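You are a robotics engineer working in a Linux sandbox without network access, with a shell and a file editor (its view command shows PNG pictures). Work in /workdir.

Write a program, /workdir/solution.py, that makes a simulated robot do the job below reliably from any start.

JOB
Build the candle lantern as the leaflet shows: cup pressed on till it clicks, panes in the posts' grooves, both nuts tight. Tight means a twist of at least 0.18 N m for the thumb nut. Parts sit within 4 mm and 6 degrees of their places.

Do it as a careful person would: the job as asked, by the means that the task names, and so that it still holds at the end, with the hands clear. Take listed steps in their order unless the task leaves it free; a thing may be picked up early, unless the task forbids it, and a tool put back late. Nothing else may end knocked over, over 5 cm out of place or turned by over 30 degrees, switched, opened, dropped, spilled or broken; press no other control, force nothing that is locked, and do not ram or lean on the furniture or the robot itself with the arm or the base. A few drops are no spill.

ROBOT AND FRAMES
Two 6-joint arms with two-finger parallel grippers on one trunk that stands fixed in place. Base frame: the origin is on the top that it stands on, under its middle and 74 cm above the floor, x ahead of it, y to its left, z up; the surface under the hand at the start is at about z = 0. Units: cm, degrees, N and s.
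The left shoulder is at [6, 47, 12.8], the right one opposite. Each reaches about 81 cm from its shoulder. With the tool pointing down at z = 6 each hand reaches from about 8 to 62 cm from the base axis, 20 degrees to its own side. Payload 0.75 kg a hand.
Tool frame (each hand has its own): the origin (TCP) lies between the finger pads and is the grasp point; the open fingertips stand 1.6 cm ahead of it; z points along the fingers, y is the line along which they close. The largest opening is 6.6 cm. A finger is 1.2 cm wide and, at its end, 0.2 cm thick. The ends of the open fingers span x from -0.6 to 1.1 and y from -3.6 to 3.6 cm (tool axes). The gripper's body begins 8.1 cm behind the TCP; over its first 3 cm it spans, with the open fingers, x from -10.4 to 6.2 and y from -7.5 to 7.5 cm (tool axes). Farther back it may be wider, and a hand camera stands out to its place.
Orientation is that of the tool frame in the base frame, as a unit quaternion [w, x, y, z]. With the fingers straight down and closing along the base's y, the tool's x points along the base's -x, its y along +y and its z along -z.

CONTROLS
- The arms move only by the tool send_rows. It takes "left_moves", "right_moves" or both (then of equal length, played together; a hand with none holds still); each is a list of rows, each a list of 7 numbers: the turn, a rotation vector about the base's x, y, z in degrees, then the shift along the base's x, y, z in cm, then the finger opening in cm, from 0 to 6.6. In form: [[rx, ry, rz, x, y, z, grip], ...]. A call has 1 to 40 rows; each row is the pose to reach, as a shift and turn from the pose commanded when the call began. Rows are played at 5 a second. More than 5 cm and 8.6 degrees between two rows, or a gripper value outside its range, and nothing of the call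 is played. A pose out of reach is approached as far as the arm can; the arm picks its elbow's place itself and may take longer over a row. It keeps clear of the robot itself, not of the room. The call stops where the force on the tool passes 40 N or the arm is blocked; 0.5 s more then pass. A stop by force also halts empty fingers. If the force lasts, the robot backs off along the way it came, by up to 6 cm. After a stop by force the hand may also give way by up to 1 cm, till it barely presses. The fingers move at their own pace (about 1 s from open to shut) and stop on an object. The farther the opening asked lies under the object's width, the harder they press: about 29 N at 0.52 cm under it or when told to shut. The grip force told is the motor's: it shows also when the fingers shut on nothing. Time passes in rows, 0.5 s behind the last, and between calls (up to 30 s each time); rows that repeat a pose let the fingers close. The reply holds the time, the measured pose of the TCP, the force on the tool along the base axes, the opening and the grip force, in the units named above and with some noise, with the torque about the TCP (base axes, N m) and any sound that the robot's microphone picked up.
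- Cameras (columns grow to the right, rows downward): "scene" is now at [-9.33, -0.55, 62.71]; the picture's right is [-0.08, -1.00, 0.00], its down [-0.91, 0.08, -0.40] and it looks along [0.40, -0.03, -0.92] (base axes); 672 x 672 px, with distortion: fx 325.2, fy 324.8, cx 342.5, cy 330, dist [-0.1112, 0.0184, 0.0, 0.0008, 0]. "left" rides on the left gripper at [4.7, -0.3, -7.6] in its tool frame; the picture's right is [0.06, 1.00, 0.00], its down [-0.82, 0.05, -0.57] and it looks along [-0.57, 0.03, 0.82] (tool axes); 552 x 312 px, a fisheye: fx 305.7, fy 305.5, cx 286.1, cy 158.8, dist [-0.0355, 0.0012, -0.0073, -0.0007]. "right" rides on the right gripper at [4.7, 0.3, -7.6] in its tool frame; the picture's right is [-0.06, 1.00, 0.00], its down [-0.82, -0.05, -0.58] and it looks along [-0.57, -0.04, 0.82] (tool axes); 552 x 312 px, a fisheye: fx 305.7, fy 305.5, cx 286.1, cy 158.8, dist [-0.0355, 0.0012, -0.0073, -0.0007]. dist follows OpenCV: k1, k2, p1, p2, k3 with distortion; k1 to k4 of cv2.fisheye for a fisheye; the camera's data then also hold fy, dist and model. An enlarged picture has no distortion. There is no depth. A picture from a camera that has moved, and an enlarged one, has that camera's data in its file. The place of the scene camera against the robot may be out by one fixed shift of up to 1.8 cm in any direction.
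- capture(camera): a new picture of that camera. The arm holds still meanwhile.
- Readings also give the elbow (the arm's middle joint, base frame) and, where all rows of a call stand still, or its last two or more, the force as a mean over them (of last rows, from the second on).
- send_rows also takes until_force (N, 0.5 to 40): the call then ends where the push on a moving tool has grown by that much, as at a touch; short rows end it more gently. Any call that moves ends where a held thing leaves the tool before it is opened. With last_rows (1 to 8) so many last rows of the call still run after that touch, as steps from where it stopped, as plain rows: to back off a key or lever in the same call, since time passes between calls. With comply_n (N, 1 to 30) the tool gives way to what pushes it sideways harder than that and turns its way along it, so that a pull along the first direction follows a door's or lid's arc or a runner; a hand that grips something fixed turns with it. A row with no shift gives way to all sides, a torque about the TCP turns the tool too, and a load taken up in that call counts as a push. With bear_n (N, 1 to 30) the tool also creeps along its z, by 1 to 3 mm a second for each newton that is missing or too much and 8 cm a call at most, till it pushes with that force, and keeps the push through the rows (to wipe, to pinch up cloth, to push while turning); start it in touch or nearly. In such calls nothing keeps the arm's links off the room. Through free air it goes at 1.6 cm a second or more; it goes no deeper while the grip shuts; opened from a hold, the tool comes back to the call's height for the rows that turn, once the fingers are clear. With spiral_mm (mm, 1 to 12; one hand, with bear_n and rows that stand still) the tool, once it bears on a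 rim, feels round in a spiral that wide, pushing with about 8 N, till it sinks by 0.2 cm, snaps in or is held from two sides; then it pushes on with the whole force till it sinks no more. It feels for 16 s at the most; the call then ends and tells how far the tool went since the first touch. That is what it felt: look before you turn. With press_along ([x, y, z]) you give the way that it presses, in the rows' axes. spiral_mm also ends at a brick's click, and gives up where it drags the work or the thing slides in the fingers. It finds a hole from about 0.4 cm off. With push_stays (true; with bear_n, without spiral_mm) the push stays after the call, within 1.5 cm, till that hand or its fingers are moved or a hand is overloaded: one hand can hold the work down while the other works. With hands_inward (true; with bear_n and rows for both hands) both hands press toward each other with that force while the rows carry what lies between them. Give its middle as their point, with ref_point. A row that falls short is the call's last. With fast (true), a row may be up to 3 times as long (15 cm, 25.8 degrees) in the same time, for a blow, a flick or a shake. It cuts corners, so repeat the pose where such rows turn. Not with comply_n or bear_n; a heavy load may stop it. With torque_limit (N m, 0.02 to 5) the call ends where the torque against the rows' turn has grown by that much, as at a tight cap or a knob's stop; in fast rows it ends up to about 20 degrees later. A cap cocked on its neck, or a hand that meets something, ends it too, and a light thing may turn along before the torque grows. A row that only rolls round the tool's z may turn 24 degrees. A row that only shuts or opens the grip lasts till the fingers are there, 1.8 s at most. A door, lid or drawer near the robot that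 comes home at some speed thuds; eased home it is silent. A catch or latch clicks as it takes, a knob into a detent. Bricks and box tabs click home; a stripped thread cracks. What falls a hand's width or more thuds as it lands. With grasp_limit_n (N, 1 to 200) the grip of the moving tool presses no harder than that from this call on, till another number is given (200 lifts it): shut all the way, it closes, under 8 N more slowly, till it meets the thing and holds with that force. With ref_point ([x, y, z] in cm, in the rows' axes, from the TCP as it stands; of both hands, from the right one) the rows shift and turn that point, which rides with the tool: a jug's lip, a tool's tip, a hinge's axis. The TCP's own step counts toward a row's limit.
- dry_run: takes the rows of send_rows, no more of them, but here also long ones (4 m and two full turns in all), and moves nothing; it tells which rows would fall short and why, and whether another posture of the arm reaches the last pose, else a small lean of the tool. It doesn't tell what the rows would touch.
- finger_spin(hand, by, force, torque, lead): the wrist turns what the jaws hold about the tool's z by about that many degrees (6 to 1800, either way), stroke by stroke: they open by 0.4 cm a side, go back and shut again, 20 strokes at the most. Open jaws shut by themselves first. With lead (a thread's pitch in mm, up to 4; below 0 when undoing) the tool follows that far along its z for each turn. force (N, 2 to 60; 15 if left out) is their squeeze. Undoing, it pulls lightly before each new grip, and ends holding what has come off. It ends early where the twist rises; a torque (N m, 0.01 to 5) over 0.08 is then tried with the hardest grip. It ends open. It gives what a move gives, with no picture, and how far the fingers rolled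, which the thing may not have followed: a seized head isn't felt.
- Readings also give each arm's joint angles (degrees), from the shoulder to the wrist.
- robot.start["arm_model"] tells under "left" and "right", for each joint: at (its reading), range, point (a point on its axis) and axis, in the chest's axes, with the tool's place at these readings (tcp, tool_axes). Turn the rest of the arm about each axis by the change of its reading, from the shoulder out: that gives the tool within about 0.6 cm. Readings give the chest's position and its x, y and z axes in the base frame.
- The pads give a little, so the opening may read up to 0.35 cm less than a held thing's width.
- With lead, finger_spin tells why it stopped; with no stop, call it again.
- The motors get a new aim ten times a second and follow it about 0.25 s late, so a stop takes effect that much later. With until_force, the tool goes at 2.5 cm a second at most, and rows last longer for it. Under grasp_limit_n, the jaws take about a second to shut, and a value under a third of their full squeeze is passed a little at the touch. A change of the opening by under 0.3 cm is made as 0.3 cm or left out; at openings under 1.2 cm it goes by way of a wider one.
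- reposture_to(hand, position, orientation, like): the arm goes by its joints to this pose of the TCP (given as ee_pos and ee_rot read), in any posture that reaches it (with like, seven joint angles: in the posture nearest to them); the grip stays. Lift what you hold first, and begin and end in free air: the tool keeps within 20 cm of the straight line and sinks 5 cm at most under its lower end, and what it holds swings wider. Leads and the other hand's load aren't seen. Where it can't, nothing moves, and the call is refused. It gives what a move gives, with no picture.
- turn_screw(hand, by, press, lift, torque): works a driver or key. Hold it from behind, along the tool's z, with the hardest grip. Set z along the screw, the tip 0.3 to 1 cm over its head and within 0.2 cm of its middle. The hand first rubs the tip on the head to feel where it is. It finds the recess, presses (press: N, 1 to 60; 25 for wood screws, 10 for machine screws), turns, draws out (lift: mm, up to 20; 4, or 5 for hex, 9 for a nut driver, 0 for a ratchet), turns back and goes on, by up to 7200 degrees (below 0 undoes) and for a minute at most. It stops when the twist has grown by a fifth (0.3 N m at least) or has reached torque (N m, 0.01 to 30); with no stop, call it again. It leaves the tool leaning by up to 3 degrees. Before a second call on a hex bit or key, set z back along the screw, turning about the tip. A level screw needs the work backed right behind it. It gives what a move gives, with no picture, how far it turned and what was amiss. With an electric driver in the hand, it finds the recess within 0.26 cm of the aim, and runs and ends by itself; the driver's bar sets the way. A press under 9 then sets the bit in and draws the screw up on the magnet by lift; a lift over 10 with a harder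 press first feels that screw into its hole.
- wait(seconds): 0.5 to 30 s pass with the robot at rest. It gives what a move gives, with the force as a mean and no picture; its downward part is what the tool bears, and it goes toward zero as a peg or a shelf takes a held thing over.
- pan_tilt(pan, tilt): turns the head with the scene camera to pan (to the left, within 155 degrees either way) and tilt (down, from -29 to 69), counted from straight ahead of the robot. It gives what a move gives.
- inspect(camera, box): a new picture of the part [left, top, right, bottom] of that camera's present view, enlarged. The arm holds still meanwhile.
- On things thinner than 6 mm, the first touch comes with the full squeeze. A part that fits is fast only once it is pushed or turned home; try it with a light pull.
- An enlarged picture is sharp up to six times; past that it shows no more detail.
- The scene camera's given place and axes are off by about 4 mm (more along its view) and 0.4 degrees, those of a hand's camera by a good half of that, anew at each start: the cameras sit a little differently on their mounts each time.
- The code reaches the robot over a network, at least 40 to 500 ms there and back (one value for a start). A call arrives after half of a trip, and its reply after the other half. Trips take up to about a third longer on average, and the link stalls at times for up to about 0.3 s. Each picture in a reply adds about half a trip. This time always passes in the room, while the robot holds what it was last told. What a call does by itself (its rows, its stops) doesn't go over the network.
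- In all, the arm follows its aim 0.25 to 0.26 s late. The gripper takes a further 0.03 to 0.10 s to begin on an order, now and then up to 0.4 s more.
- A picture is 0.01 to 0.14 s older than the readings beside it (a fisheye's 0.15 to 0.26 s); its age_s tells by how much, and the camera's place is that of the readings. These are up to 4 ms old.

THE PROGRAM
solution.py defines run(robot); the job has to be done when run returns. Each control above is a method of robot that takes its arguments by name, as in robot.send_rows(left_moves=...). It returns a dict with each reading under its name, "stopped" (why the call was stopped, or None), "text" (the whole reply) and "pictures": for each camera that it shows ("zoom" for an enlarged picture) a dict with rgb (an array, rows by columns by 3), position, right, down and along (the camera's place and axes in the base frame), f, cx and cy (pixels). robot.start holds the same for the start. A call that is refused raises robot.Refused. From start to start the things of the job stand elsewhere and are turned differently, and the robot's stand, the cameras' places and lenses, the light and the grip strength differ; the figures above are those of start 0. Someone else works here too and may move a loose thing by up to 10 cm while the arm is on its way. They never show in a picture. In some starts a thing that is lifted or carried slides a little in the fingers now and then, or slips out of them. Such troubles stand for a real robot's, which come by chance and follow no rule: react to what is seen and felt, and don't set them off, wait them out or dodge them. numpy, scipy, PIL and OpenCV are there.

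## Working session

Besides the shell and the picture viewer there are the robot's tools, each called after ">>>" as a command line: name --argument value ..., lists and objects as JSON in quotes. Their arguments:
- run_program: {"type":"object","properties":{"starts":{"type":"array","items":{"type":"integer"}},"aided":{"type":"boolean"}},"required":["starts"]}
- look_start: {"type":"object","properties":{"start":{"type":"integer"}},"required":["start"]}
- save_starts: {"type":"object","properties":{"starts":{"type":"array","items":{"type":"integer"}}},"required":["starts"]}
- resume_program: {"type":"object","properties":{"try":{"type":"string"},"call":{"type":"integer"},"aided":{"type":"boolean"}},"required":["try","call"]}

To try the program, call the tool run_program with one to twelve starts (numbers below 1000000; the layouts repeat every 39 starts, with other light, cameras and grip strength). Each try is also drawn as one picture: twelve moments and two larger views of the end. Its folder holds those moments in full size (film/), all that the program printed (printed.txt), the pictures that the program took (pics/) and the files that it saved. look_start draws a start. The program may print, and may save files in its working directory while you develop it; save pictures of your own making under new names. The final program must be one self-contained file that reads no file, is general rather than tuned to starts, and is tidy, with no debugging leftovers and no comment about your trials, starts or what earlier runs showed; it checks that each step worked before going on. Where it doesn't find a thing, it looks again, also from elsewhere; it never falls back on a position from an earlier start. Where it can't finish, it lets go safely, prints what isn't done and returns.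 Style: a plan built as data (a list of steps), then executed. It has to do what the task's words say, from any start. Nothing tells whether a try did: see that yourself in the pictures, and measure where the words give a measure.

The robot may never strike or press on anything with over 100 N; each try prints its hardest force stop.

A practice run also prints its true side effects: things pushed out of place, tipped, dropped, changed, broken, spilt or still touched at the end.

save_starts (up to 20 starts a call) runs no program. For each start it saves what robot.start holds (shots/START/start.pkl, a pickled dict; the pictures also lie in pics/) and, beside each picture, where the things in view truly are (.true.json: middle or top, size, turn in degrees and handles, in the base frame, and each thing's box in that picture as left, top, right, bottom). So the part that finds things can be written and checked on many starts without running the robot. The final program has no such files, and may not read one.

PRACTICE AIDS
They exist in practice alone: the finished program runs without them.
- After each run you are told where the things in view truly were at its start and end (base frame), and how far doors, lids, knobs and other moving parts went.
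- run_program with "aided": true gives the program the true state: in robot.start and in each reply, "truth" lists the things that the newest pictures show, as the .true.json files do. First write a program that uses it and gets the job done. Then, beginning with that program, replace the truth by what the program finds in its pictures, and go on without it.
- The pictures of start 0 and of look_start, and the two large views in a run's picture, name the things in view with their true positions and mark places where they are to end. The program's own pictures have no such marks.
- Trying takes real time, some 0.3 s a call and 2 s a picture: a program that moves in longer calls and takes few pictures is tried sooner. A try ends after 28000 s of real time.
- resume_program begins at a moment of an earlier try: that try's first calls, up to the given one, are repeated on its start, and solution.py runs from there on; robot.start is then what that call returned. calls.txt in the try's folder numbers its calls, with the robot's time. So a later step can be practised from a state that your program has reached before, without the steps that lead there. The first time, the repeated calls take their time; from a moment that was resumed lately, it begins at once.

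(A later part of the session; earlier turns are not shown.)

```bash
cd /workdir; cat src/l_build.py src/m_plan.py
```

```text
# ---------------------------------------------------------------- building

class Seat:
    """A part's place on the base, and the heights over it at which the part has to find its way in."""

    def __init__(self, name, kind, frame, entries, guides=(), thread=0.0):
        self.name, self.kind, self.frame, self.entries = name, kind, frame, entries
        self.thread = thread  # how far over the seat a thread may stop the part
        self.guides = guides  # other seats, each with a point of its part that leads into this one
        self.part, self.turn = None, np.eye(4)
        self.swing = None     # of a nut: the hand's heading on the base, and the roll that it has room for
        self.rise = entries[0] + 1.0

    def stretch(self, arm, sites):
        """How far an arm has to stretch over the seat, with the base at a site or at each of many."""
        height = self.kind.depth + max(self.rise, self.kind.overlap + 0.8)
        points = np.c_[apply(self.frame, self.kind.points) + height * Z, np.ones(len(self.kind.points))]
        return arm.linkage.stretch(np.swapaxes(sites @ points.T, -1, -2)[..., :3]).min(-1)


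PROBES = 0.09 * np.array([(0, 0, 0), (0, 0, 0), (0, 1, 0), (0, -1, 0), (1, 0, 0), (-1, 0, 0), (1, 1, 0), (-1, -1, 0)])
TIGHT = 0.2   # the twist, in N m, that a nut has to resist
SHORT = 0.09  # how far over the strap a nut waits for the other
AJAR = 3.4    # the opening in which the fingers go back round a nut


def movable(thing):
    return isinstance(thing, Part) and thing.kind in SMALL and thing.parent is None


class Builder(Mover):

    def __init__(self, robot):
        super().__init__(robot)
        self.seated, self.under_way, self.stopped_over = [], None, False

    def spare(self, kind):
        """The known parts of a kind that are not built in yet."""
        return [part for part in self.parts(kind) if part not in self.seated]

    def lift_for(self, part):
        if part.parent is self.base:
            return max(2.5, {GLASS: 18.0, CORNER_POST: 5.0}.get(part.kind, 0) - part.place[2])
        return super().lift_for(part)

    # ------------------------------------------------------------ a site for the base

    def arms_for(self, seat, site=None):
        """The arms that reach a seat at a site and, for a part that cannot stand on the table, also its rack."""
        racked = [part for part in self.spare(seat.kind) if part.parent in self.parts(POST_RACK, PANE_RACK)]
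        return [arm for arm in self.arms if (site is None or seat.stretch(arm, site) < Linkage.STRETCH)
                and all(arm.linkage.stretch(part.place + 12 * Z) < 62 for part in racked)]

    def site_costs(self, sites, seats):
        """For each site: how hard the arms must stretch, and how many parts would have to change hands."""
        costs = np.zeros(len(sites))
        for seat in seats:
            parts, options = self.spare(seat.kind), [np.full(len(sites), np.inf)]
            for arm in self.arms_for(seat):
                stretch = seat.stretch(arm, sites)
                strain = np.where((stretch > 35) & (stretch < 58.7), 0.4 * (stretch - 57.5).clip(0), np.inf)
                handed = parts and all(arm.linkage.stretch(part.place + 6 * Z) > 58 for part in parts)
                options.append(strain + bool(handed) * (3.0 if seat.kind is TOP_FRAME else 1.2))
            costs += np.min(options, 0)
        return costs

    def reaches(self, site, seats):
        """Whether the hands have room at all these seats with the base at a site."""
        start, self.base.pose = self.base.pose, site
        loose = [part for part in self.parts() if part.kind in SMALL and part.parent is None]
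        try:
            for seat in seats:
                tools = [site @ seat.frame @ flat(0, 0, turn) @ grip for grip in seat.kind.grips(0)
                         for turn in ([0] if len(seat.kind.holds) > 4 else np.arange(0, 360, seat.kind.period))]
                spaces = [self.space(arm, loose + self.arm_bodies(), opening=seat.kind.opening)
                          for arm in self.arms_for(seat, site)]
                if not any(self.grip_cost(space, seat.kind, tool, seat.rise) < np.inf for space in spaces for tool in tools):
                    return False
            return True
        finally:
            self.base.pose = start

    def sites(self, seats):
        """Sites from which the seats can be filled, those that make the least work first."""
        others = [thing for thing in self.things if thing not in self.arm_bodies() and not thing.rides_on(self.base)]
        grid = np.mgrid[16:42:1.5, -24:24:1.0, 15:180:15].reshape(3, -1).T
        costs = self.site_costs(np.array([flat(*site) for site in grid]), seats)
        costs += (length(grid[:, :2] - self.base.place[:2]) / 100 + (19 - grid[:, 0]).clip(0) / 10
                  + np.abs(wrap(grid[:, 2] - yaw_of(self.base.pose), 180)) / 400)
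        for k, thing in product(np.flatnonzero(costs < np.inf), others):
            room = gap(BASE.shape, flat(*grid[k]), thing.shape, thing.pose) if costs[k] < np.inf else FAR
            costs[k] += (FAR - room) / 20 if room > (1.4 if movable(thing) else 2.5) else 1.0 if movable(thing) else np.inf
        taken = []
        for k in np.argsort(costs)[:np.sum(costs < np.inf)]:
            if all(length((grid[k] - other) * [1, 1, 0.1]) > 2.5 for other in taken):
                taken.append(grid[k])
                yield flat(*grid[k])

    def best_carry(self, site, loose):
        """The carry to a site that needs the fewest of the loose parts cleared away: its cost, itself and those."""
        best = np.inf, None, None
        hemmed = [part for part in loose if length(part.place - site[:3, 3]) < 26
                  and not any(self.takes(arm, part, part.pose, site) for arm in self.arms)
                  and any(self.takes(arm, part, part.pose, flat(99, 0)) for arm in self.arms)]
        for carry in Carry.options(self, site):
            blocking = list(dict.fromkeys(carry.in_the_way() + hemmed))
            cost = len(blocking) + carry.lift / 5
            if cost < best[0] and set(blocking) <= set(loose) and carry.find_holds(blocking):
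                best = cost, carry, blocking
        return best

    def choose_carry(self, sites, seats):
        """Of the first few sites that the base can be carried to, the best: cost, carry and what is in its way."""
        carries, loose = [], [part for part in self.parts() if movable(part) and self.gets_at(part)]
        for count, site in enumerate(sites):
            cost, carry, blocking = self.best_carry(site, loose) if self.reaches(site, seats) else (np.inf, None, None)
            if carry:
                carries.append((cost + self.site_costs(site[None], seats)[0] + count / 20, carry, blocking))
            if len(carries) == 4 or count == 24:
                break
        return min(carries, key=lambda item: item[0], default=(np.inf, None, None))

    def place_base(self, seats):
        """Bring the base to where the hands can fill these seats from straight above, or to a stop on the way."""
        cost, carry, blocking = self.choose_carry(self.sites(seats), seats)
        stops = sorted((flat(*stop) for stop in product((20, 24, 28, 32), (-4, 1, 6, 11), (60, 90, 120))),
                       key=lambda stop: length(offset(stop, flat(25, 3, 80)) * [1, 1, 0, 0, 0, 0.2]))
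        if cost > 5 and not self.stopped_over:
            self.stopped_over = True
            cost, carry, blocking = min((cost, carry, blocking), self.choose_carry(stops, []), key=lambda item: item[0])
        if not carry:
            raise Trouble("the base cannot be brought within reach")
        log('CARRY', round(cost, 1), carry.site[:2, 3], yaw_of(carry.site).round(), round(carry.turn), carry.lift, list(carry.holds.values()), [b.name for b in blocking])
        for part in sorted(blocking, key=lambda part: -part.kind.height):
            wanted = [arm for seat in seats if seat.kind is part.kind for arm in self.arms_for(seat, carry.site)]
            nearest = min(wanted or [self.glazier()], key=lambda arm: length(part.place - arm.linkage.shoulder))
            self.shift(part, nearest, carry.poses)
        self.park()
        self.carry_base(carry)

    def make_room(self):
        """Move the tall parts that the posts would keep the hands from."""
        posts = Body("posts", rack_shape(SOCKET + 1.1, SOCKET + 1.1, BOARD + POST + TENON), self.base.pose)
        for part in self.parts(STRAP, HOOD):
            if not self.gets_at(part, [posts]) and self.gets_at(part):
                self.shift(part, self.glazier())

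    # ------------------------------------------------------------ putting a part in

    def pose_of(self, seat):
        """A seat's pose in the room, shifted and turned along with the parts that lead into it."""
        frame = seat.frame
        if seat.guides:
            drawn = np.array([apply(guide.frame @ guide.turn, point) for guide, point in seat.guides])
            found = np.array([apply(guide.part.local, point) for guide, point in seat.guides])
            turn = np.degrees(np.cross(unit(drawn[1] - drawn[0]), unit(found[1] - found[0]))[2])
            frame = moved(frame, np.r_[(found - drawn).mean(0)[:2], 0, 0, 0, turn])
        return self.base.pose @ frame @ seat.turn

    def shaky(self, parts):
        """Parts of the lantern, as loose as they sit in it."""
        play = {CORNER_POST: (0.03, 1.5), TOP_FRAME: (0.04, 0.2), HOOD: (0.05, 0.5), STRAP: (0.06, 0.4), NUT: (0.03, 0)}
        return [Loose(part, (shift, shift, 0.02), (0.1, 0.1, turn))
                for part in parts if part.kind in play for shift, turn in [play[part.kind]]]

    def look_at_work(self, arm, part, slack):
        """Fit a part, held or put in, and the lantern to pictures from the hand and from the head."""
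        others = [other for other in self.family(self.base) if other is not part]
        deck = [other for other in others if other.kind is TOP_FRAME] or [self.base]
        views = [self.sight.view(arm), self.sight.view(None, outline_points([part, *deck]))]
        loose = [self.in_hand(arm, slack) if part is arm.held else Loose(part, 0.15 * slack, 1.5 * slack),
                 on_table(self.base, 0.15 * slack, 0.5 * slack), *self.shaky(others)]
        if not self.sight.measure(arm, views, [part, *others], loose, least=0.4):
            raise Trouble(f"the {part.name} or the lantern is not where it should be")

    def hardest(self, seats):
        """Of the seats that are still empty, the one that is hardest to reach."""
        return max((seat for seat in seats if seat.part is None), key=lambda seat: min(
            [seat.stretch(arm, self.base.pose) for arm in self.arms_for(seat)] or [0]))

    def fetch(self, seats, stage):
        """Get a part for one of the seats into a hand that reaches that seat; gives the arm and the seat.

        Where no hand has a way, the base is stood elsewhere for the rest of the stage, or the part is brought nearer.
        """
        kind = seats[0].kind
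        self.search(*LARGE, *[kind] * (not self.spare(kind)))
        self.stopped_over = False
        for _ in range(5):
            seat, parts = self.hardest(seats), self.spare(kind)
            if not parts or self.missing(BASE):
                raise Trouble(f"no {kind.name if self.base in self.things else 'base'} is to be seen")
            way = cheapest(self.way(part, self.base.pose @ seat.frame, seat.rise) for part in parts)
            if way:
                log('WAY', seat.name, way.arm.side, round(way.cost, 1))
                seat.turn = inv(self.base.pose @ seat.frame) @ way.goal
                self.pick(way)
                return way.arm, seat
            rest = [seat for seat in stage if seat.part is None]
            if not self.reaches(self.base.pose, rest) and not any(part.kind is TOP_FRAME for part in self.seated):
                self.place_base(rest)
            elif self.arms_for(seat, self.base.pose) and parts[0].parent is None:
                self.shift(*min(product(parts, self.arms_for(seat, self.base.pose)),
                                key=lambda pair: pair[1].linkage.stretch(pair[0].place)))
        raise Trouble(f"there is no way to bring the {kind.name} to its seat")

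    def insert(self, arm, seat):
        """Lower the held part through the seat's entries, feeling for them, until it rests."""
        rig, part = self.rig, arm.held

        def tool(height, shift=np.zeros(3)):
            return self.pose_of(seat) @ pose(shift + height * Z) @ inv(part.local)

        for _ in range(3):
            self.bring(arm, self.pose_of(seat) @ pose(seat.rise * Z))
            reached = all(arm.linkage.solve(tool(height), Linkage.STRETCH + 0.4) is not None for height in (0, seat.rise))
            if reached and self.sunk(part) < 0.55 * part.kind.overlap:
                break
            self.grip_anew(arm)
        self.hover(arm, [tool(seat.rise + more) for more in (0.8, 0)])
        self.look_at_work(arm, part, 1.0)
        rig.slide(arm, tool(seat.entries[0] + 0.7), 0.5)
        for entry in seat.entries:
            for probe in PROBES:
                rig.creep(arm, tool(entry + 0.5), part.local[:3, 3], 0.4)
                self.look_at_work(arm, part, 0.4)
                left = rig.creep(arm, tool(entry - 0.45, probe), part.local[:3, 3])
                log('entry', entry, left, offset(part.pose, self.pose_of(seat)))
                if left < 0.15:
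                    break
                rig.slide(arm, tool(entry + 0.7), 0.5)
            else:
                raise Trouble(f"the {part.name} does not go in")
        rig.creep(arm, tool(min(0.5 + seat.thread, entry - 0.4)), part.local[:3, 3], 0.8, 12)
        left = rig.creep(arm, tool(-0.6), part.local[:3, 3], 0.2)
        log('seated', left - 0.6, offset(part.pose, self.pose_of(seat)))

    def click_home(self, arm):
        """Press the held part down, harder and harder, till it clicks."""
        rig, tool, free = self.rig, arm.hand.pose, arm.play.bands
        rig.heard = ""
        for _ in range(30):
            if "snap" in rig.heard or "click" in rig.heard:
                arm.play.bands = free
                return
            if arm.force[2] > 32 or tool[2, 3] - arm.hand.place[2] > 1.6:
                break
            rig.nudge(arm, tool, (0, 0, 0), 0.3 * (tool[:3, 3] - arm.hand.place) * [1, 1, 0] - 0.2 * Z)
            log('press', arm.force, tool[:3, 3] - arm.hand.place)
        arm.play.bands = free
        raise Trouble(f"the {arm.held.name} does not click")

    def install(self, seats, stage):
        """Fill one of these seats; stage are all the seats that are filled with the base at one site."""
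        if not self.under_way or not self.under_way[0].held:
            self.under_way = self.fetch(seats, stage)
        arm, seat = self.under_way
        part = arm.held
        self.insert(arm, seat)
        if seat.kind is CUP:
            self.click_home(arm)
            part.pose = self.pose_of(seat)
        self.release(arm, self.base)
        self.look_at_work(arm, part, 1.0)
        log('DONE', seat.name, offset(part.pose, self.pose_of(seat)))
        self.check_seat(seat, part, seat.thread)
        seat.part = part
        self.seated.append(part)

    def check_seat(self, seat, part, above=0.0):
        miss = offset(part.pose, self.pose_of(seat))
        miss[2] -= np.clip(miss[2], 0, above)
        if length(miss[:3]) > 0.35 or length(miss[3:5] if part.kind.round else miss[3:]) > 5:
            raise Trouble(f"the {part.name} does not sit right")

    # ------------------------------------------------------------ screwing

    def roll_room(self, arm, seat):
        """The heading, on the base, in the middle of the widest roll that the hand has at a nut; and that roll."""
        place = apply(self.base.pose @ seat.frame, 2.2 * Z)
        space, bearing = self.space(arm, [seat.part, *self.arm_bodies()], opening=AJAR), bearing_of(arm, place)
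        joints = arm.linkage.solve(pose(place, hand_down(bearing)))
        if joints is not None:
            rolls = np.arange(-160, 161, 5)
            room = np.array([space.clearance(joints + roll * np.eye(6)[5]) for roll in rolls])
            for span in (80, 70, 60, 50, 40):
                least = np.lib.stride_tricks.sliding_window_view(room, span // 5 + 1).min(1)
                if least.max() > 0.2:
                    return bearing - rolls[least.argmax()] - span / 2 - yaw_of(self.base.pose), span
        raise Trouble(f"the {arm.side} hand has no room to turn the {seat.name}")

    def nut_grip(self, seat, roll=0.0):
        return pose(seat.part.place + 2.0 * Z, hand_down(yaw_of(self.base.pose) + seat.swing[0] - roll))

    def reach_nut(self, seat):
        """Bring the open fingers round a nut; gives the arm and its roll."""
        arm = min(self.arms, key=lambda arm: seat.stretch(arm, self.base.pose))
        seat.swing = seat.swing or self.roll_room(arm, seat)
        arm.opening = AJAR
        if length(arm.hand.place - self.nut_grip(seat)[:3, 3]) > 0.5:
            self.back_off(arm)
            self.hover(arm, [NUT.clear_of(self.nut_grip(seat), 1.5)])
            self.look_at_work(arm, seat.part, 1.0)
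            self.rig.slide(arm, self.nut_grip(seat))
        return arm, seat.swing[1]

    def wind_up(self, arm, seat):
        """Centre the open fingers on a nut, at the start of their roll."""
        tool = self.nut_grip(seat, -seat.swing[1] / 2)
        self.rig.slide(arm, tool, 4.0)
        self.rig.settle(arm, tool)

    def gap_under(self, seat):
        deck = self.parts(TOP_FRAME)[0]
        return apply(inv(deck.pose), seat.part.place)[2] - FRAME - FOOT

    def run_down(self, seat):
        """Run a nut down in quick strokes till it is just short of the strap."""
        arm, span = self.reach_nut(seat)
        stroke = [(0, 0.0), *[(span / 4, 0.0)] * 4, (0, 0.0), (0, AJAR), *[(-span / 4, AJAR)] * 4]
        advance = PITCH * span / 360
        for _ in range(12):
            strokes = min(6, round((self.gap_under(seat) - SHORT) / advance))
            log('screw', seat.name, round(self.gap_under(seat), 2), span)
            if strokes < 2:
                return
            self.wind_up(arm, seat)
            for count in ((strokes + 1) // 2, strokes // 2):
                if self.rig.roll(arm, stroke * count + [(0, AJAR)] * 2)["stopped"]:
                    raise Trouble(f"the {seat.name} does not turn freely")
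            seat.part.local = shifted(seat.part.local, -strokes * advance * Z)
            self.look_at_work(arm, seat.part, 0.7)
        raise Trouble(f"the {seat.name} does not run down")

    def twist(self, arm, span, limit):
        """A slow stroke; gives how far the fingers had rolled if the nut's twist reached limit, else None."""
        start = arm.joints[5]
        reply = self.rig.roll(arm, [(0, 0.0), *[(span / 10, 0.0)] * 10, (0, 0.0)], torque_limit=limit)
        rolled, felt = arm.joints[5] - start, arm.moment[2]
        log('   twist', limit, round(rolled), 'felt', felt, 'w', arm.width, reply["stopped"])
        self.rig.roll(arm, [(0, AJAR), *[(-rolled / 4, AJAR)] * 4, (0, AJAR), (0, AJAR)])
        return rolled if reply["stopped"] or felt > limit + 0.06 else None

    def tighten(self, seats):
        """Tighten the nuts by turns, as each eases the other, till one is found to be tight already."""
        for visit, seat in enumerate(seats * 4):
            arm, span = self.reach_nut(seat)
            for stroke in range(10):
                if stroke % 4 == 0:
                    if stroke:
                        self.look_at_work(arm, seat.part, 0.7)
                    self.wind_up(arm, seat)
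                rolled = self.twist(arm, span, TIGHT)
                seat.part.local = shifted(seat.part.local, -np.clip(self.gap_under(seat), 0, PITCH * span / 360) * Z)
                if rolled is not None:
                    break
            if visit and stroke == 0 and rolled < 30:
                return
            self.twist(arm, span, 1.5 * TIGHT)
            self.look_at_work(arm, seat.part, 0.7)
            log('screw', seat.name, round(self.gap_under(seat), 2), span)
        raise Trouble("the nuts do not stay tight")

    # ------------------------------------------------------------ trouble, and the end

    def back_off(self, arm):
        """Draw a hand out of the work: an empty one along its fingers, a full one upward."""
        if arm.held and arm.width < arm.held.kind.width * 0.5:
            self.forget(arm.held)
            arm.held.attach(None)
            arm.held = None
        if not arm.held and arm.opening < arm.width + 0.3 and arm.opening < WIDE:
            self.rig.grip([arm], min(arm.width + 1.0, WIDE))
        for _ in range(10):
            way = Z if arm.held else -arm.hand.pose[:3, 2]
            path = arm.line(shifted(arm.hand.pose, 2 * way))
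            if path is None or self.space(arm).clearance(arm.joints) > 1.2:
                break
            self.rig.drive({arm: path}, 0.8)

    def regroup(self):
        for arm in self.arms:
            self.back_off(arm)
        self.park(*[arm for arm in self.arms if not arm.held])
        if self.sight.table is not None:
            self.look_round()

    def finish(self, seats):
        """Take the hands away, and see that each part sits where it belongs."""
        for arm in self.arms:
            self.back_off(arm)
        self.park()
        parts = self.family(self.base)
        view = self.sight.view(None, outline_points(parts))
        fit = Fit([view], parts, [on_table(self.base, 0.3, 1), *self.shaky(parts)], self.sight.screens()).search()
        log('FINISH', [(part.name, round(fit.quality(part), 2), round(fit.seen[part])) for part in parts])
        if fit.quality() < self.sight.GOOD:
            raise Trouble("the lantern does not look right")
        for seat in seats:
            self.check_seat(seat, seat.part)

    def give_up(self):
        """Put what is held back where it was taken from, and take the hands away."""
        for arm in self.arms:
            if arm.held:
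                parent, local = arm.held.home
                self.lower(arm, local if parent is None else parent.pose @ local)
                self.release(arm, parent)
        self.park()


# ---------------------------------------------------------------- the plan

def make_plan():
    """The steps, each a name, a method of the builder and its arguments, in the leaflet's order."""
    top, deck = BOARD + POST, BOARD + POST + FRAME
    cup = Seat("cup", CUP, flat(0, 0, 0, BOARD), [0.7])
    candle = Seat("candle", CANDLE, flat(0, 0, 0, BOARD + 1.4), [2.0])
    posts = [Seat(f"post {k + 1}", CORNER_POST, flat(a * SOCKET, b * SOCKET, 180 + 90 * k, BOARD), [TENON])
             for k, (a, b) in enumerate(CORNERS)]
    panes = [Seat(f"pane {k + 1}", GLASS, flat(0, 0, 90 * k) @ flat(0, SOCKET, 0, BOARD), [POST + TENON, POST],
                  [(posts[k], (0.7, 0, POST)), (posts[(k + 1) % 4], (0, 0.7, POST))]) for k in range(4)]
    frame = Seat("top frame", TOP_FRAME, flat(0, 0, 0, top), [ROD_TOP - top, TENON])
    hood = Seat("hood", HOOD, flat(0, 0, 0, deck - 0.8), [0.8], [(frame, 3 * X), (frame, -3 * X)])
    strap = Seat("strap", STRAP, flat(0, 0, 0, deck), [ROD_TOP - deck])
    nuts = [Seat(f"nut {k + 1}", NUT, flat(x, 0, 0, deck + FOOT), [ROD_TOP - deck - FOOT], thread=1.0)
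            for k, x in enumerate((ROD, -ROD))]
    lower, upper = [cup, candle, *posts], [*panes, frame, hood, strap, *nuts]
    return [
        ("clear the view", Builder.wake),
        ("find the parts", Builder.survey),
        ("learn the arms' errors", Builder.calibrate),
        ("find the hidden parts", Builder.search),
        ("press the cup on", Builder.install, [cup], lower),
        ("put the candle in", Builder.install, [candle], lower),
        ("make room round the base", Builder.make_room),
        *[(f"put post {k + 1} in", Builder.install, posts, lower) for k in range(4)],
        *[(f"slide pane {k + 1} in", Builder.install, panes, upper) for k in range(4)],
        ("put the top frame on", Builder.install, [frame], upper),
        ("put the hood in", Builder.install, [hood], upper),
        ("put the strap on", Builder.install, [strap], upper),
        *[(f"set nut {k + 1} on its rod", Builder.install, nuts, upper) for k in range(2)],
        # A nut tightened alone would lever the frame off the posts, so both are run down first.
        *[(f"run nut {k + 1} down", Builder.run_down, nuts[k]) for k in range(2)],
        ("tighten the nuts", Builder.tighten, nuts[::-1]),
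        ("check the lantern", Builder.finish, lower + upper),
    ]


def carry_out(builder, step, tries=5):
    """Do a step, regrouping after each trouble; gives whether it is done."""
    name, action, *arguments = step
    for attempt in range(tries):
        try:
            if attempt:
                builder.regroup()
            action(builder, *arguments)
            return True
        except (Trouble, builder.rig.robot.Refused) as trouble:
            print(f"{name}: {trouble}")
    return False


def run(robot):
    builder, plan = Builder(robot), make_plan()
    for number, step in enumerate(plan):
        if not carry_out(builder, step):
            carry_out(builder, ("let go", Builder.give_up), 2)
            print("not done:", "; ".join(name for name, *_ in plan[number:]))
            return
    print("the lantern is built")
```

```bash
cd /workdir; cat src/f_arm.py src/j_job.py
```

```text
# ---------------------------------------------------------------- moving the arms

class Trouble(Exception):
    """A step did not go as it should; it may be tried again."""


class Play:
    """The dead bands of an arm's joints: how far an aim must lead its joint before friction lets it go."""

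    HALF = np.array([0.17, 0.8, 0.38, 0.18, 0.26, 0.15])
    SCATTER = np.array([0.06, 0.15, 0.15, 0.08, 0.13, 0.1])

    def __init__(self):
        self.bands = np.c_[np.zeros(6), self.HALF]  # middle and half width
        self.doubt = np.array([np.diag([1.0, 0.1]) * half**2 for half in self.HALF])

    def lead(self, way):
        return self.bands[:, 0] + way * self.bands[:, 1]

    def learn(self, way, short, travel):
        """Take in how far the joints, last moving that way, have stopped short."""
        growth = np.c_[self.SCATTER**2 * (0.15 + travel / 2), self.HALF**2 * travel / 2000]
        doubt = self.doubt + growth[:, None] * np.eye(2)
        row = np.c_[np.ones(6), way]
        spread = np.einsum("jab,jb->ja", doubt, row)
        gain = np.abs(way)[:, None] * spread / (np.sum(spread * row, 1) + self.SCATTER**2)[:, None]
        self.bands = self.bands + gain * short[:, None]
        self.bands[:, 1] = self.bands[:, 1].clip(0.3 * self.HALF, 2 * self.HALF)
        self.doubt = doubt - gain[:, :, None] * spread[:, None]


class Arm:
    """One arm: where it is, what it was told, and what it holds."""

    def __init__(self, start, side):
        self.side, self.linkage, self.play = side, Linkage(start, side), Play()
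        self.hand = Body(side + " hand")
        self.limbs = [Body(side + " limb", limb_shape(3.2, span)) for span in self.linkage.lengths[:2]]
        self.pedestal = Body(side + " pedestal", pedestal_shape(), flat(*self.linkage.shoulder[:2]))
        self.note(start)
        self.mount = inv(self.linkage.told(self.joints)) @ camera_pose(start["pictures"][side])
        self.camera = Body(side + " camera", None, self.mount, self.hand)
        self.aim, self.way = self.joints, np.zeros(6)
        self.opening, self.held = WIDE, None

    def note(self, reply):
        self.width = reply[self.side + "_grip_width"]
        self.force = np.array(reply[self.side + "_ft_force"])
        self.moment = np.array(reply[self.side + "_moment"])
        self.hand.shape = hand_shape(round(self.width, 1))
        self.stand(self.linkage.read(reply, self.side))

    def stand(self, joints):
        self.joints = joints
        self.hand.pose = self.linkage.real(joints)
        for limb, frame in zip(self.limbs, self.linkage.limb_poses(joints)):
            limb.pose = frame

    def rows(self, path):
        """Rows that lead the joints along a path: the aims go to the middle of their play, then ahead of the joints."""
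        origin, at, rows = self.linkage.told(self.aim), self.joints, []
        self.way = np.zeros(6)
        for joints in (at, *path):
            self.way = (self.way + (joints - at) / 0.06).clip(-1, 1)
            self.aim, at = joints + self.play.lead(self.way), joints
            rows.append([*np.roll(offset(self.linkage.told(self.aim), origin), 3).tolist(), self.opening])
        return rows

    def line(self, goal, start=None):
        """Joint angles along the straight way to goal, or None where a part of it is out of reach."""
        start = self.hand.pose if start is None else start
        step = offset(goal, start)
        count = int(max(length(step[:3]) / 1.5, length(step[3:]) / 5)) + 1
        path = [self.linkage.solve(moved(start, step * k / count), self.linkage.STRETCH + 0.5)
                for k in range(1, count + 1)]
        return None if any(joints is None for joints in path) else path


class Rig:
    """The robot's controls, with both arms kept track of."""

    def __init__(self, robot):
        self.robot = robot
        self.left, self.right = self.arms = [Arm(robot.start, side) for side in ("left", "right")]
        self.heard = ""

    def note(self, reply):
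        for arm in self.arms:
            arm.note(reply)
        self.heard += "".join(line for line in reply["text"].splitlines() if line.startswith("heard"))
        return reply

    def drive(self, paths, stride=3.0, rest=2, **options):
        """Lead arms together along their paths ({arm: joint angles}), at about stride cm a row."""
        dense = {arm: [arm.joints] for arm in paths}
        for goals in zip(*paths.values()):
            count = max(arm.linkage.rows_for(dense[arm][-1], goal, stride) for arm, goal in zip(paths, goals))
            for arm, goal in zip(paths, goals):
                dense[arm] += list(np.linspace(dense[arm][-1], goal, count + 1)[1:])
        total = len(dense[arm])
        for first in range(1, total, 30):
            hold = rest if first + 30 >= total else 0
            legs = {arm: [arm.joints, *path[first:first + 30]] for arm, path in dense.items()}
            moves = {arm.side + "_moves": arm.rows(leg[1:]) for arm, leg in legs.items()}
            reply = self.note(self.robot.send_rows(**{key: rows + rows[-1:] * hold for key, rows in moves.items()},
                                                   **options))
            for arm, leg in legs.items():
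                if reply["stopped"] or "out of reach" in reply["text"]:
                    arm.aim = arm.joints
                else:
                    arm.play.learn(arm.way, leg[-1] - arm.joints, length(leg[-1] - leg[0]))
            if reply["stopped"]:
                return reply["stopped"]
        return None

    def travel(self, paths, stride=3.0):
        if self.drive(paths, stride):
            raise Trouble("a move was cut short")

    def grip(self, arms, opening, **options):
        for arm in arms:
            arm.opening = opening
        self.drive({arm: [arm.joints] for arm in arms}, **options)

    def roll(self, arm, moves, **options):
        """Roll the tool and work the fingers, and leave the other joints be; moves are (turn, opening), one a row."""
        axis, rows, total = arm.linkage.told(arm.aim)[:3, 2], [], 0.0
        for turn, arm.opening in moves:
            total += turn
            rows.append([*(total * axis).tolist(), 0, 0, 0, arm.opening])
        reply = self.note(self.robot.send_rows(**{arm.side + "_moves": rows}, **options))
        arm.aim = arm.joints if reply["stopped"] else arm.aim + np.r_[np.zeros(5), total]
        return reply

    def slide(self, arm, goal, stride=1.5):
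        """Take the tool straight to goal."""
        path = arm.line(goal)
        if path is None:
            raise Trouble(f"the {arm.side} hand does not reach")
        self.travel({arm: path}, stride)

    def nudge(self, arm, goal, point, shift):
        """Shift a point of the tool, and take back a part of the tool's turn from goal."""
        at = arm.hand.pose @ pose(point)
        turn = offset(goal, at)[3:]
        roll = (turn @ at[:3, 2]) * at[:3, 2]
        turn = turn * (length(turn - roll) > 0.5) + roll * (length(turn - roll) <= 0.5) * (length(roll) > 0.12)
        self.slide(arm, moved(at, np.r_[shift, 0.6 * turn]) @ pose(-np.asarray(point)))

    def settle(self, arm, goal, point=(0, 0, 0), within=0.08, tries=6):
        """Correct until a point of the tool is where it belongs at goal."""
        for _ in range(tries):
            miss = apply(goal, point) - apply(arm.hand.pose, point)
            if length(miss * [1, 1, 0.4]) < within:
                break
            self.nudge(arm, goal, point, miss)

    def creep(self, arm, goal, point=(0, 0, 0), step=0.3, push=7.0, way=-Z):
        """Go along way to goal in small steps, or till the resistance has grown by push; gives the way left."""
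        free, bands, stalls = [], arm.play.bands, 0
        while True:
            before = apply(arm.hand.pose, point)
            miss = apply(goal, point) - before
            left = miss @ way
            if stalls > push / 3 or (stalls and free and -arm.force @ way > np.median(free) + push):
                arm.play.bands = bands
                return left
            if left < 0.1:
                return left
            ahead = np.clip(left, 0.15, step)
            self.nudge(arm, goal, point, (stalls == 0) * 0.8 * (miss - left * way) + ahead * way)
            if (apply(arm.hand.pose, point) - before) @ way > 0.45 * ahead:
                free.append(-arm.force @ way)
                bands, stalls = arm.play.bands, 0
            else:
                stalls += 1


# ---------------------------------------------------------------- knowing the table

PARKED = np.array([0.0, -20.0, 80.0, 0.0, 120.0, 0.0])


def bearing_of(arm, place):
    outward = place - arm.linkage.shoulder
    return np.degrees(np.arctan2(outward[1], outward[0]))


class Workshop:
    """The robot, and what it knows of the table."""

    def __init__(self, robot):
        self.rig = Rig(robot)
        self.left, self.right = self.arms = self.rig.arms
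        self.things = [*self.arm_bodies(), *[arm.pedestal for arm in self.arms]]
        self.sight = Sight(self.rig, self.things)
        self.things.append(Body("mast", mast_shape(self.sight.head.place)))
        self.kit = [Part(kind) for kind in LARGE + SMALL]
        self.kit += [Part(*item, rack) for rack in self.kit for item in rack.kind.stock]
        self.base = self.kit[LARGE.index(BASE)]

    def parts(self, *kinds):
        """The parts whose places are known."""
        return [part for part in self.kit if part in self.things and (part.kind in kinds or not kinds)]

    def missing(self, *kinds):
        return [part for part in self.kit
                if part not in self.things and part.parent is None and (part.kind in kinds or not kinds)]

    def family(self, part):
        return [part, *[other for other in self.kit if other is not part and other.rides_on(part)]]

    def forget(self, part):
        self.things[:] = [thing for thing in self.things if not thing.rides_on(part)]

    def arm_bodies(self):
        return [body for arm in self.arms for body in (arm.hand, *arm.limbs)]

    def other(self, arm):
        return self.right if arm is self.left else self.left

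    def glazier(self):
        """The arm by the pane rack, which also does most of the steps after the panes."""
        return min(self.arms, key=lambda arm: length(self.parts(PANE_RACK)[0].place - arm.linkage.shoulder))

    def space(self, arm, without=(), also=(), **options):
        return Space(arm, [thing for thing in (*self.things, *also) if thing not in without], **options)

    def go(self, arm, joints, stride=3.5):
        if joints is None:
            raise Trouble(f"the {arm.side} hand does not reach")
        self.rig.travel({arm: self.space(arm).route(joints)}, stride)

    def park(self, *arms):
        for arm in arms or self.arms:
            if np.abs(arm.joints - PARKED).max() > 4:
                self.go(arm, PARKED)

    def wake(self):
        """Take the hands up and aside, learn where their cameras sit, and turn the head to the table."""
        paths = {}
        for arm in self.arms:
            foot, outward = arm.linkage.shoulder * [1, 1, 0], (arm.hand.place - arm.linkage.shoulder) * [1, 1, 0]
            raised = arm.linkage.solve(pose(foot + outward * min(1, 41 / length(outward)) + 31 * Z, arm.hand.pose[:3, :3]))
            paths[arm] = [arm.joints if raised is None else raised, PARKED]
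        self.rig.travel(paths, 3.0)
        for arm in self.arms:
            self.sight.find_fingers(arm, [View(self.rig.robot.start["pictures"][arm.side], arm.camera),
                                          self.sight.view(arm)])
        self.sight.turn_head(0, 62)

    def survey(self):
        view = self.sight.view()
        if self.sight.table is None:
            self.sight.find_table(view)
        self.look_for(None, view, *LARGE)
        if self.sight.find_head(self.parts(*LARGE)) < self.sight.GOOD:
            raise Trouble("the large parts are not where they seemed")
        self.look_for(None, view)
        posts = self.parts(CORNER_POST)
        view = self.sight.view(None, outline_points(posts or [self.base]))
        for post in posts:
            self.sight.find_grooves(view, post)

    def look_for(self, arm, view, *kinds):
        for part in self.missing(*kinds):
            if self.sight.find(arm, view, self.family(part)):
                self.things += self.family(part)

    def look_round(self):
        """Check that the things stand where they stood, and look for those that do not."""
        view = self.sight.view()
        for part in self.parts():
            if part.parent is None and not self.sight.still_there(view, self.family(part)):
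                self.forget(part)
        self.look_for(None, view)

    def search(self, *kinds):
        """Look for missing parts: with the head, then with each hand's camera from above."""
        if self.missing(*kinds):
            self.park()
            self.look_round()
        for x, y in ((50, -20), (30, -42), (50, -42), (20, -14), (50, 28), (48, 6), (22, 22)):
            if self.missing(*kinds):
                arm = self.left if y > 0 else self.right
                self.park(self.other(arm))
                for joints in self.viewpoints(arm, np.array([x, y, 0.0]), [0], (-15, 0, 15, 30)):
                    self.go(arm, joints)
                    self.look_for(arm, self.sight.view(arm))

    def viewpoints(self, arm, target, rolls, tilts=(10, 25, 40, 55)):
        """Postures from which the arm's camera looks at a point, one for each roll of the tool."""
        space, bearing = self.space(arm), bearing_of(arm, target)
        for roll in rolls:
            for tilt, distance in product(tilts, (32, 36, 40)):
                axes = hand_down(bearing, tilt) @ rot(roll * Z)
                place = target - axes @ (distance * np.array([-0.45, 0, 0.89]) + arm.mount[:3, 3])
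                joints = arm.linkage.solve(pose(place, axes))
                if place[2] > 16 and space.clearance(joints) >= FAR - 0.5:
                    yield joints
                    break

    def calibrate(self):
        """Learn the errors of both arms by looking, from several sides, at large things whose poses are known."""
        for arm in self.arms:
            self.park(self.other(arm))
            anchors = sorted(self.parts(BASE, TOP_FRAME, PANE_RACK), key=lambda part: (
                part is not self.base, length(part.place - arm.linkage.shoulder)))
            looks = 0
            for anchor, rolls in zip(anchors, ((0, -80, 80, 160), (0, 90))):
                for joints in self.viewpoints(arm, anchor.place + 3 * Z, rolls):
                    self.go(arm, joints)
                    looks += bool(self.sight.measure(arm, [self.sight.view(arm)], [anchor], [on_table(anchor, 0.05, 0.1)]))
            if looks < 4:
                raise Trouble(f"the {arm.side} camera does not see the parts where the head saw them")
        shift = np.mean([arm.linkage.errors[10:13] for arm in self.arms], 0) * [1, 1, 0]
        for body in (self.sight.head, *[thing for thing in self.things if thing.name == "leaflet"], *self.kit):
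            if body.parent is None:
                body.pose = shifted(body.pose, -shift)
        for arm in self.arms:
            arm.linkage.errors[10:13] -= shift
            arm.stand(arm.joints)
```

```bash
cd /workdir; cat src/k_move.py
```

```text
# ---------------------------------------------------------------- moving parts about

TILTS = (0, 15, -15, 30, -30, 42)
LEANS = (0, 6, -6, 12, -12)
LANTERN = lantern_shape()


class Way:
    """How a part gets somewhere: by which arm, with which pose of the tool on it, and to which pose."""

    def __init__(self, cost, part, arm, grip, goal):
        self.cost, self.part, self.arm, self.grip, self.goal = cost, part, arm, grip, goal


def cheapest(ways):
    return min((way for way in ways if way and way.cost < np.inf), key=lambda way: way.cost, default=None)


class Mover(Workshop):

    def grip_cost(self, space, kind, tool, rise):
        """How awkward it is to have the tool at a part, and to come and go there; infinite where it cannot be."""
        postures = []
        for frame in (tool, kind.clear_of(tool), shifted(tool, rise * Z)):
            postures.append(space.linkage.solve(frame))
            if postures[-1] is None or abs(postures[-1][5] - postures[0][5]) > 45:
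                return np.inf
        clearance = min(space.clearance(joints, table=False) for joints in postures)
        if clearance < 0.2 or apply(tool, space.hand.cloud)[:, 2].min() < 0.1:
            return np.inf
        return 1 / clearance + (postures[0][5] / 180)**2 + (postures[0][3] / 45)**2

    def way(self, part, goal, rise=2.5, tilts=LEANS):
        """The best way to take a part from where it stands to goal, turned any way that looks the same."""
        kind, ways = part.kind, []
        for arm in self.arms:
            space, costs = self.space(arm, [part, *self.arm_bodies()], opening=kind.opening), {}

            def cost(tool, height):
                key = (np.round(tool, 2) + 0.0).tobytes()
                if key not in costs:
                    costs[key] = self.grip_cost(space, kind, tool, height)
                return costs[key]

            for tilt in tilts:
                for grip in kind.grips(tilt):
                    taking = cost(part.pose @ grip, self.lift_for(part)) + (tilt / 20)**2
                    for turn in np.arange(0, 360, kind.period) if taking < np.inf else ():
                        turned = goal @ flat(0, 0, turn)
                        ways.append(Way(taking + cost(turned @ grip, rise), part, arm, grip, turned))
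                if cheapest(way for way in ways if way.arm is arm):
                    break
        return cheapest(ways)

    def takes(self, arm, part, frame, site):
        """Whether an arm could take a part at this pose from straight above, with the lantern built at a site."""
        space = self.space(arm, [part, *self.arm_bodies(), *self.family(self.base)],
                           [Body("lantern", LANTERN, site)], opening=part.kind.opening)
        return any(self.grip_cost(space, part.kind, frame @ grip, 2.5) < 1.5 for grip in part.kind.grips(0))

    def gets_at(self, part, also=()):
        """Whether some hand can take a part where it stands, also among further things."""
        spaces = [self.space(arm, [part, *self.arm_bodies()], also, opening=part.kind.opening) for arm in self.arms]
        return any(self.grip_cost(space, part.kind, part.pose @ grip, 2.5) < np.inf
                   for tilt in TILTS for space in spaces for grip in part.kind.grips(tilt))

    def lift_for(self, part):
        return 2.5 if part.parent is None else 3.5

    # ------------------------------------------------------------ taking and letting go

    def spot(self, arm, part, shift):
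        """Look with an arm's camera at a part that stands on the table or in a rack."""
        if part.parent is None:
            bodies, loose = self.family(part), [on_table(part, shift, 4 * shift)]
        else:
            bodies, loose = [part, part.parent], [Loose(part, 0.05, 1.0), on_table(part.parent, shift / 2, shift)]
        view = self.sight.view(arm)
        if not self.sight.measure(arm, [view], bodies, loose):
            raise Trouble(f"the {part.name} is not where it was")
        if part.kind is CORNER_POST and self.sight.find_grooves(view, part):
            raise Trouble("the post's grooves face another way")

    def hover(self, arm, tools):
        """Go to the first of these poses that is in reach and clear of things."""
        self.park(self.other(arm))
        space = self.space(arm)
        postures = [arm.linkage.solve(tool, Linkage.STRETCH + 0.4) for tool in tools]
        self.go(arm, next((joints for joints in postures if space.clearance(joints) > 0.5), postures[-1]))

    def pick(self, way):
        part, arm, grip = way.part, way.arm, way.grip
        kind, rig = part.kind, self.rig
        arm.opening = kind.opening
        self.hover(arm, [kind.clear_of(part.pose @ grip, spare) for spare in (4.5, 3.0, 1.8, 0.8)])
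        self.spot(arm, part, 0.6)
        rig.slide(arm, kind.clear_of(part.pose @ grip, 0.5))
        rig.settle(arm, kind.clear_of(part.pose @ grip, 0.5), within=0.15)
        self.spot(arm, part, 0.15)
        tool = part.pose @ grip
        rig.slide(arm, tool @ pose(-0.8 * Z), 1.0)
        if rig.creep(arm, tool, step=0.4, way=tool[:3, 2]) > 0.4:
            raise Trouble(f"the fingers do not get round the {part.name}")
        rig.settle(arm, tool, within=0.1)
        rig.grip([arm], 0.0)
        if not kind.width * 0.7 - 0.12 < arm.width < kind.width + 0.3:
            raise Trouble(f"the fingers missed the {part.name}")
        lift, held_at = self.lift_for(part), pose(kind.point)
        slack = offset(inv(arm.hand.pose) @ part.pose @ grip @ held_at, held_at) * [1, 0, 1, 0, 1, 0]
        part.grip, part.home = grip, (part.parent, part.local)
        part.parent, arm.held = arm.hand, part
        part.local = moved(held_at, slack) @ inv(held_at) @ inv(grip)
        rig.slide(arm, shifted(arm.hand.pose, lift * Z), 0.8)

    def in_hand(self, arm, slack=1.0):
        """The held part, as loose as the fingers leave it."""
        part = arm.held
        pivot = apply(inv(part.local), part.kind.point)
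        return Loose(part, np.array([0.15, 0.04, 0.15]) * slack, np.array([0.4, 1.5, 0.4]) * slack, pivot,
                     arm.hand.pose[:3, :3])

    def sunk(self, part):
        """How far a held part has slid down from where it was gripped."""
        return (apply(inv(part.local), part.kind.point) - apply(part.grip, part.kind.point))[2]

    def look_in_hand(self, arm):
        """Find how the held part lies in the fingers, where it may have slid down or swung."""
        part, ranked = arm.held, []
        points, first, pivot = outline_points([part]), part.local, pose(part.kind.point)
        views = [self.sight.view(arm), self.sight.view(None, np.r_[points, points - part.kind.overlap * Z])]
        drops = np.arange(0, part.kind.overlap, 0.9) - self.sunk(part)
        for swing in (0, 9, -9, 18, -18):
            for drop in drops:
                part.local = moved(pivot, np.r_[0, 0, 0, swing * Y]) @ inv(pivot) @ first @ pose(-drop * Z)
                fit = Fit(views, [part], [self.in_hand(arm, 2.5)], self.sight.screens()).search(600, 2)
                ranked.append((fit.quality(), drop, part.local))
            quality, drop, part.local = max(ranked, key=lambda item: item[0])
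            drops = (drop, drop + 1.2, drop - 1.2)
            if quality > 0.66:
                break
        log('INHAND', part.name, 'sunk %.2f' % self.sunk(part), offset(part.local, first), [(round(q, 2), round(d, 1)) for q, d, _ in ranked[:6]], round(quality, 2))
        if quality < 0.4:
            part.local = first
            raise Trouble(f"the {part.name} is not to be seen in the fingers")

    def bring(self, arm, goal):
        """Take the held part near a goal, with room under it in case it slides, and look how it lies."""
        part, sag = arm.held, arm.held.kind.overlap - self.sunk(arm.held) - 0.8
        self.park(self.other(arm))
        inward = unit((arm.linkage.shoulder - goal[:3, 3]) * [1, 1, 0])
        for room in (max(sag, 0.0), 0.0):
            space = self.space(arm, sag=room)
            postures = (arm.linkage.solve(shifted(goal, aside * inward + rise * Z) @ inv(part.local))
                        for aside in range(0, 21, 4) for rise in (room + 1.0, room / 2, 0.0))
            try:
                route = space.route(next(joints for joints in postures if space.clearance(joints) > 1.2))
            except (Trouble, StopIteration):
                continue
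            self.rig.travel({arm: route}, 3.5)
            break
        self.look_in_hand(arm)

    def lower(self, arm, goal):
        """Bring the held part down at goal till it rests there."""
        part = arm.held

        def tool(height):
            return shifted(goal, height * Z) @ inv(part.local)

        self.bring(arm, shifted(goal, 3.5 * Z))
        self.hover(arm, [tool(3.5), tool(2.5)])
        self.rig.creep(arm, tool(0.8), part.local[:3, 3], 1.0)
        self.rig.creep(arm, tool(-1.0), part.local[:3, 3], 0.25)

    def release(self, arm, parent=None):
        part = arm.held
        part.attach(parent)
        arm.held = None
        self.rig.grip([arm], part.kind.opening)
        self.rig.slide(arm, part.kind.clear_of(arm.hand.pose), 1.0)

    def put_down(self, arm, goal):
        part = arm.held
        self.lower(arm, goal)
        self.release(arm)
        part.pose = flat(*part.place[:2], yaw_of(part.pose))
        self.spot(arm, part, 0.4)

    def grip_anew(self, arm):
        """Stand the held part on the table, and slide the eased fingers back to where they had gripped it."""
        part, rig, space = arm.held, self.rig, self.space(arm, [arm.held])
        stand = -part.shape.cloud[:, 2].min() * Z
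        spots = (shifted(spot, stand) for spot in self.free_spots(part, arm))
        spot = next((spot for spot in spots if all(self.grip_cost(space, part.kind, spot @ grip, 3.5) < 3
                                                   for grip in (part.grip, inv(part.local)))), None)
        if spot is None:
            raise Trouble(f"there is no room to grip the {part.name} anew")
        self.lower(arm, spot)
        tool = part.pose @ part.grip
        rig.grip([arm], 0.0, grasp_limit_n=1.5)
        try:
            rig.creep(arm, tool, step=0.4)
        finally:
            rig.grip([arm], 0.0, grasp_limit_n=200)
        part.local = inv(part.grip)
        rig.slide(arm, shifted(arm.hand.pose, 2.5 * Z), 0.8)

    # ------------------------------------------------------------ making room

    def free_spots(self, part, arm, keep_out=()):
        """Poses on the table where a part is in nobody's way and within an arm's easy reach, nearest first."""
        middle = 0.44 * self.other(self.glazier()).pedestal.place + 0.56 * self.glazier().pedestal.place + 10 * X
        places = np.mgrid[8:52:2.0, -50:50:2.0, 0:1].reshape(3, -1).T
        reach = arm.linkage.stretch(places + (part.kind.height + 4) * Z)
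        easy = (reach < 57.5) & (length((places - arm.linkage.shoulder)[:, :2]) > 24)
        crowding = (17 + part.shape.bounds[1][0] / 1.5 - length(places - middle)).clip(0)
        costs = length(places - part.place) + 8 * crowding + 3 * (reach - 53).clip(0)
        others = [(thing.shape.block_around if isinstance(thing, Part) else thing.shape, thing.pose)
                  for thing in self.things if thing not in (part, *self.arm_bodies())]
        others += [(BASE.shape.block_around, frame) for frame in keep_out]
        for place in places[easy][np.argsort(costs[easy])]:
            for turn in [0] if part.kind.round else (0, 45, 90, 135):
                frame = flat(*place[:2], yaw_of(part.pose) + turn)
                if self.sight.over_table(place, 8) and all(gap(part.shape.block_around, frame, *other) > 2.9
                                                           for other in others):
                    yield frame

    def shift(self, part, arm, keep_out=()):
        """Move a part to a free spot at which an arm can take it; keep_out are poses that the base will pass."""
        ways, tried = [], []
        for goal in self.free_spots(part, arm, keep_out):
            if (all(length(goal[:3, 3] - place) > 3.5 for place in tried)
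                    and self.takes(arm, part, goal, keep_out[-1] if keep_out else self.base.pose)):
                tried.append(goal[:3, 3])
                ways.append(self.way(part, goal, tilts=TILTS))
                if len(tried) == 20 or (cheapest(ways) and cheapest(ways).cost < 2 + len(tried) / 3):
                    break
        way = cheapest(ways)
        if not way:
            raise Trouble(f"there is no way to move the {part.name}")
        log('SHIFT', part.name, way.arm.side, round(way.cost, 1), part.place[:2].round(), way.goal[:2, 3])
        self.pick(way)
        self.put_down(way.arm, way.goal)

    # ------------------------------------------------------------ moving the base

    def carry_base(self, carry):
        rig, base = self.rig, self.base
        for arm in self.arms:
            arm.opening = 3.0
            self.go(arm, arm.linkage.solve(carry.tool(arm, base.pose) @ pose(-5.5 * Z)))
            self.spot(arm, base, 0.3)
        for arm in self.arms:
            self.spot(arm, base, 0.2)
            rig.slide(arm, carry.tool(arm, base.pose))
            rig.settle(arm, carry.tool(arm, base.pose), within=0.1)
        rig.grip(self.arms, 0.0)
        if any(abs(arm.width - 0.5) > 0.3 for arm in self.arms):
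            raise Trouble("the fingers missed a rod")
        poses, paths = carry.poses, {}
        for arm in self.arms:
            slack = inv(carry.tool(arm, poses[0])) @ arm.hand.pose
            paths[arm] = [arm.linkage.solve(carry.tool(arm, frame) @ slack, 60) for frame in poses[1:]]
            if any(joints is None for joints in paths[arm]):
                raise Trouble(f"the {arm.side} hand does not reach")
        for leg, stride, end in ((slice(1), 0.5, 1), (slice(1, -1), 1.2, -2), (slice(-1, None), 0.4, -1)):
            rig.travel({arm: path[leg] for arm, path in paths.items()}, stride)
            base.pose = poses[end]
        rig.travel({arm: path[-1:] for arm, path in paths.items()})
        rig.grip(self.arms, 3.0)
        rig.travel({arm: [arm.linkage.solve(arm.hand.pose @ pose(-5.5 * Z))] for arm in self.arms}, 1.0)
        if not self.sight.measure(None, [self.sight.view(None, outline_points([base]))], self.family(base),
                                  [on_table(base, 0.5, 2)]):
            raise Trouble("the base is not where it was put")


class Carry:
    """A way for both hands to carry the base, each by the top of a rod, to another site."""

    HOLDS = sorted(product((0, -25, 25), (35, 22, 52, 68)), key=lambda hold: abs(hold[0]) / 2 + abs(hold[1] - 35))

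    def __init__(self, shop, site, side, turn, lift, turning):
        self.shop, self.site, self.turn, self.lift = shop, site, turn, lift
        self.sides, self.holds = dict(zip(shop.arms, (side, -side))), {}
        start, (early, late) = shop.base.pose, turning
        shift = site[:3, 3] - start[:3, 3]
        shares = np.linspace(0, 1, int(length(shift) / 2.5 + abs(turn) / 10) + 2)
        high = [moved(start, np.r_[shift * share + lift * Z, turn * np.clip((share - early) / (late - early), 0, 1) * Z])
                for share in shares]
        self.poses = [start, *high, shifted(high[-1], -lift * Z)]

    @classmethod
    def options(cls, shop, site):
        """The left hand takes the rod that ends up on its side."""
        turns = [(side, yaw_of(site) % 180 - 90 - wrap(yaw_of(shop.base.pose) - 90 * side)) for side in (1, -1)]
        for lift, (side, turn), turning in product((1.5, 3.5, 6.0), sorted(turns, key=lambda item: abs(item[1])),
                                                   ((0, 1), (0.5, 1), (0, 0.5))):
            if abs(turn) < 130:
                yield cls(shop, site, side, turn, lift, turning)

    def tool(self, arm, base_pose, hold=None):
        """The tool at its rod; a hold is the fingers' heading against the arm's own, and their tilt."""
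        place, (heading, tilt) = apply(base_pose, (self.sides[arm] * ROD, 0, ROD_TOP - 1.5)), hold or self.holds[arm]
        return pose(place, hand_down(bearing_of(arm, place) + heading, tilt)) @ pose((-PAD, 0, -0.2))

    def in_the_way(self):
        """The things that the base would come too near."""
        shop, found = self.shop, []
        for thing in shop.things:
            if thing not in shop.arm_bodies() and not thing.rides_on(shop.base):
                gaps = [gap(BASE.shape, frame, thing.shape, thing.pose) for frame in self.poses]
                if gaps[-1] < 1.3 or min(gaps[2:-1]) < min(1.2, gaps[1] - 0.05):
                    found.append(thing)
        return found

    def tracks(self, arm, without):
        """The holds that an arm can keep all the way, each with the poses of its tool."""
        shop, load, ends = self.shop, self.shop.family(self.shop.base), [self.poses[0], self.poses[-1]]
        space = shop.space(arm, [*load, *without, *shop.arm_bodies()], opening=3.0)
        for hold in self.HOLDS:
            tools = ([self.tool(arm, frame, hold) @ pose(-5.5 * Z) for frame in ends]
                     + [self.tool(arm, frame, hold) for frame in self.poses])
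            if (all(arm.linkage.allowed(arm.linkage.joints_told(tool, 57.5), 8) for tool in tools)
                    and all(gap(space.hand, tool, part.shape, frame @ part.local) > 0.5
                            for frame, tool in zip(ends + self.poses, tools) for part in load[1:])
                    and all(space.clearance(arm.linkage.solve(tool)) > 1.0 for tool in tools)):
                yield hold, tools

    def find_holds(self, without):
        """Choose holds with which the hands keep clear of each other; gives whether there are any."""
        hand, (left, right) = hand_shape(3.0), self.shop.arms
        for (one, tools), (other, others) in product(*[islice(self.tracks(arm, without), 5) for arm in (left, right)]):
            if all(gap(hand, a, hand, b) > 1.5 for a, b in zip(tools, others)):
                self.holds = {left: one, right: other}
                return True
        return False
```

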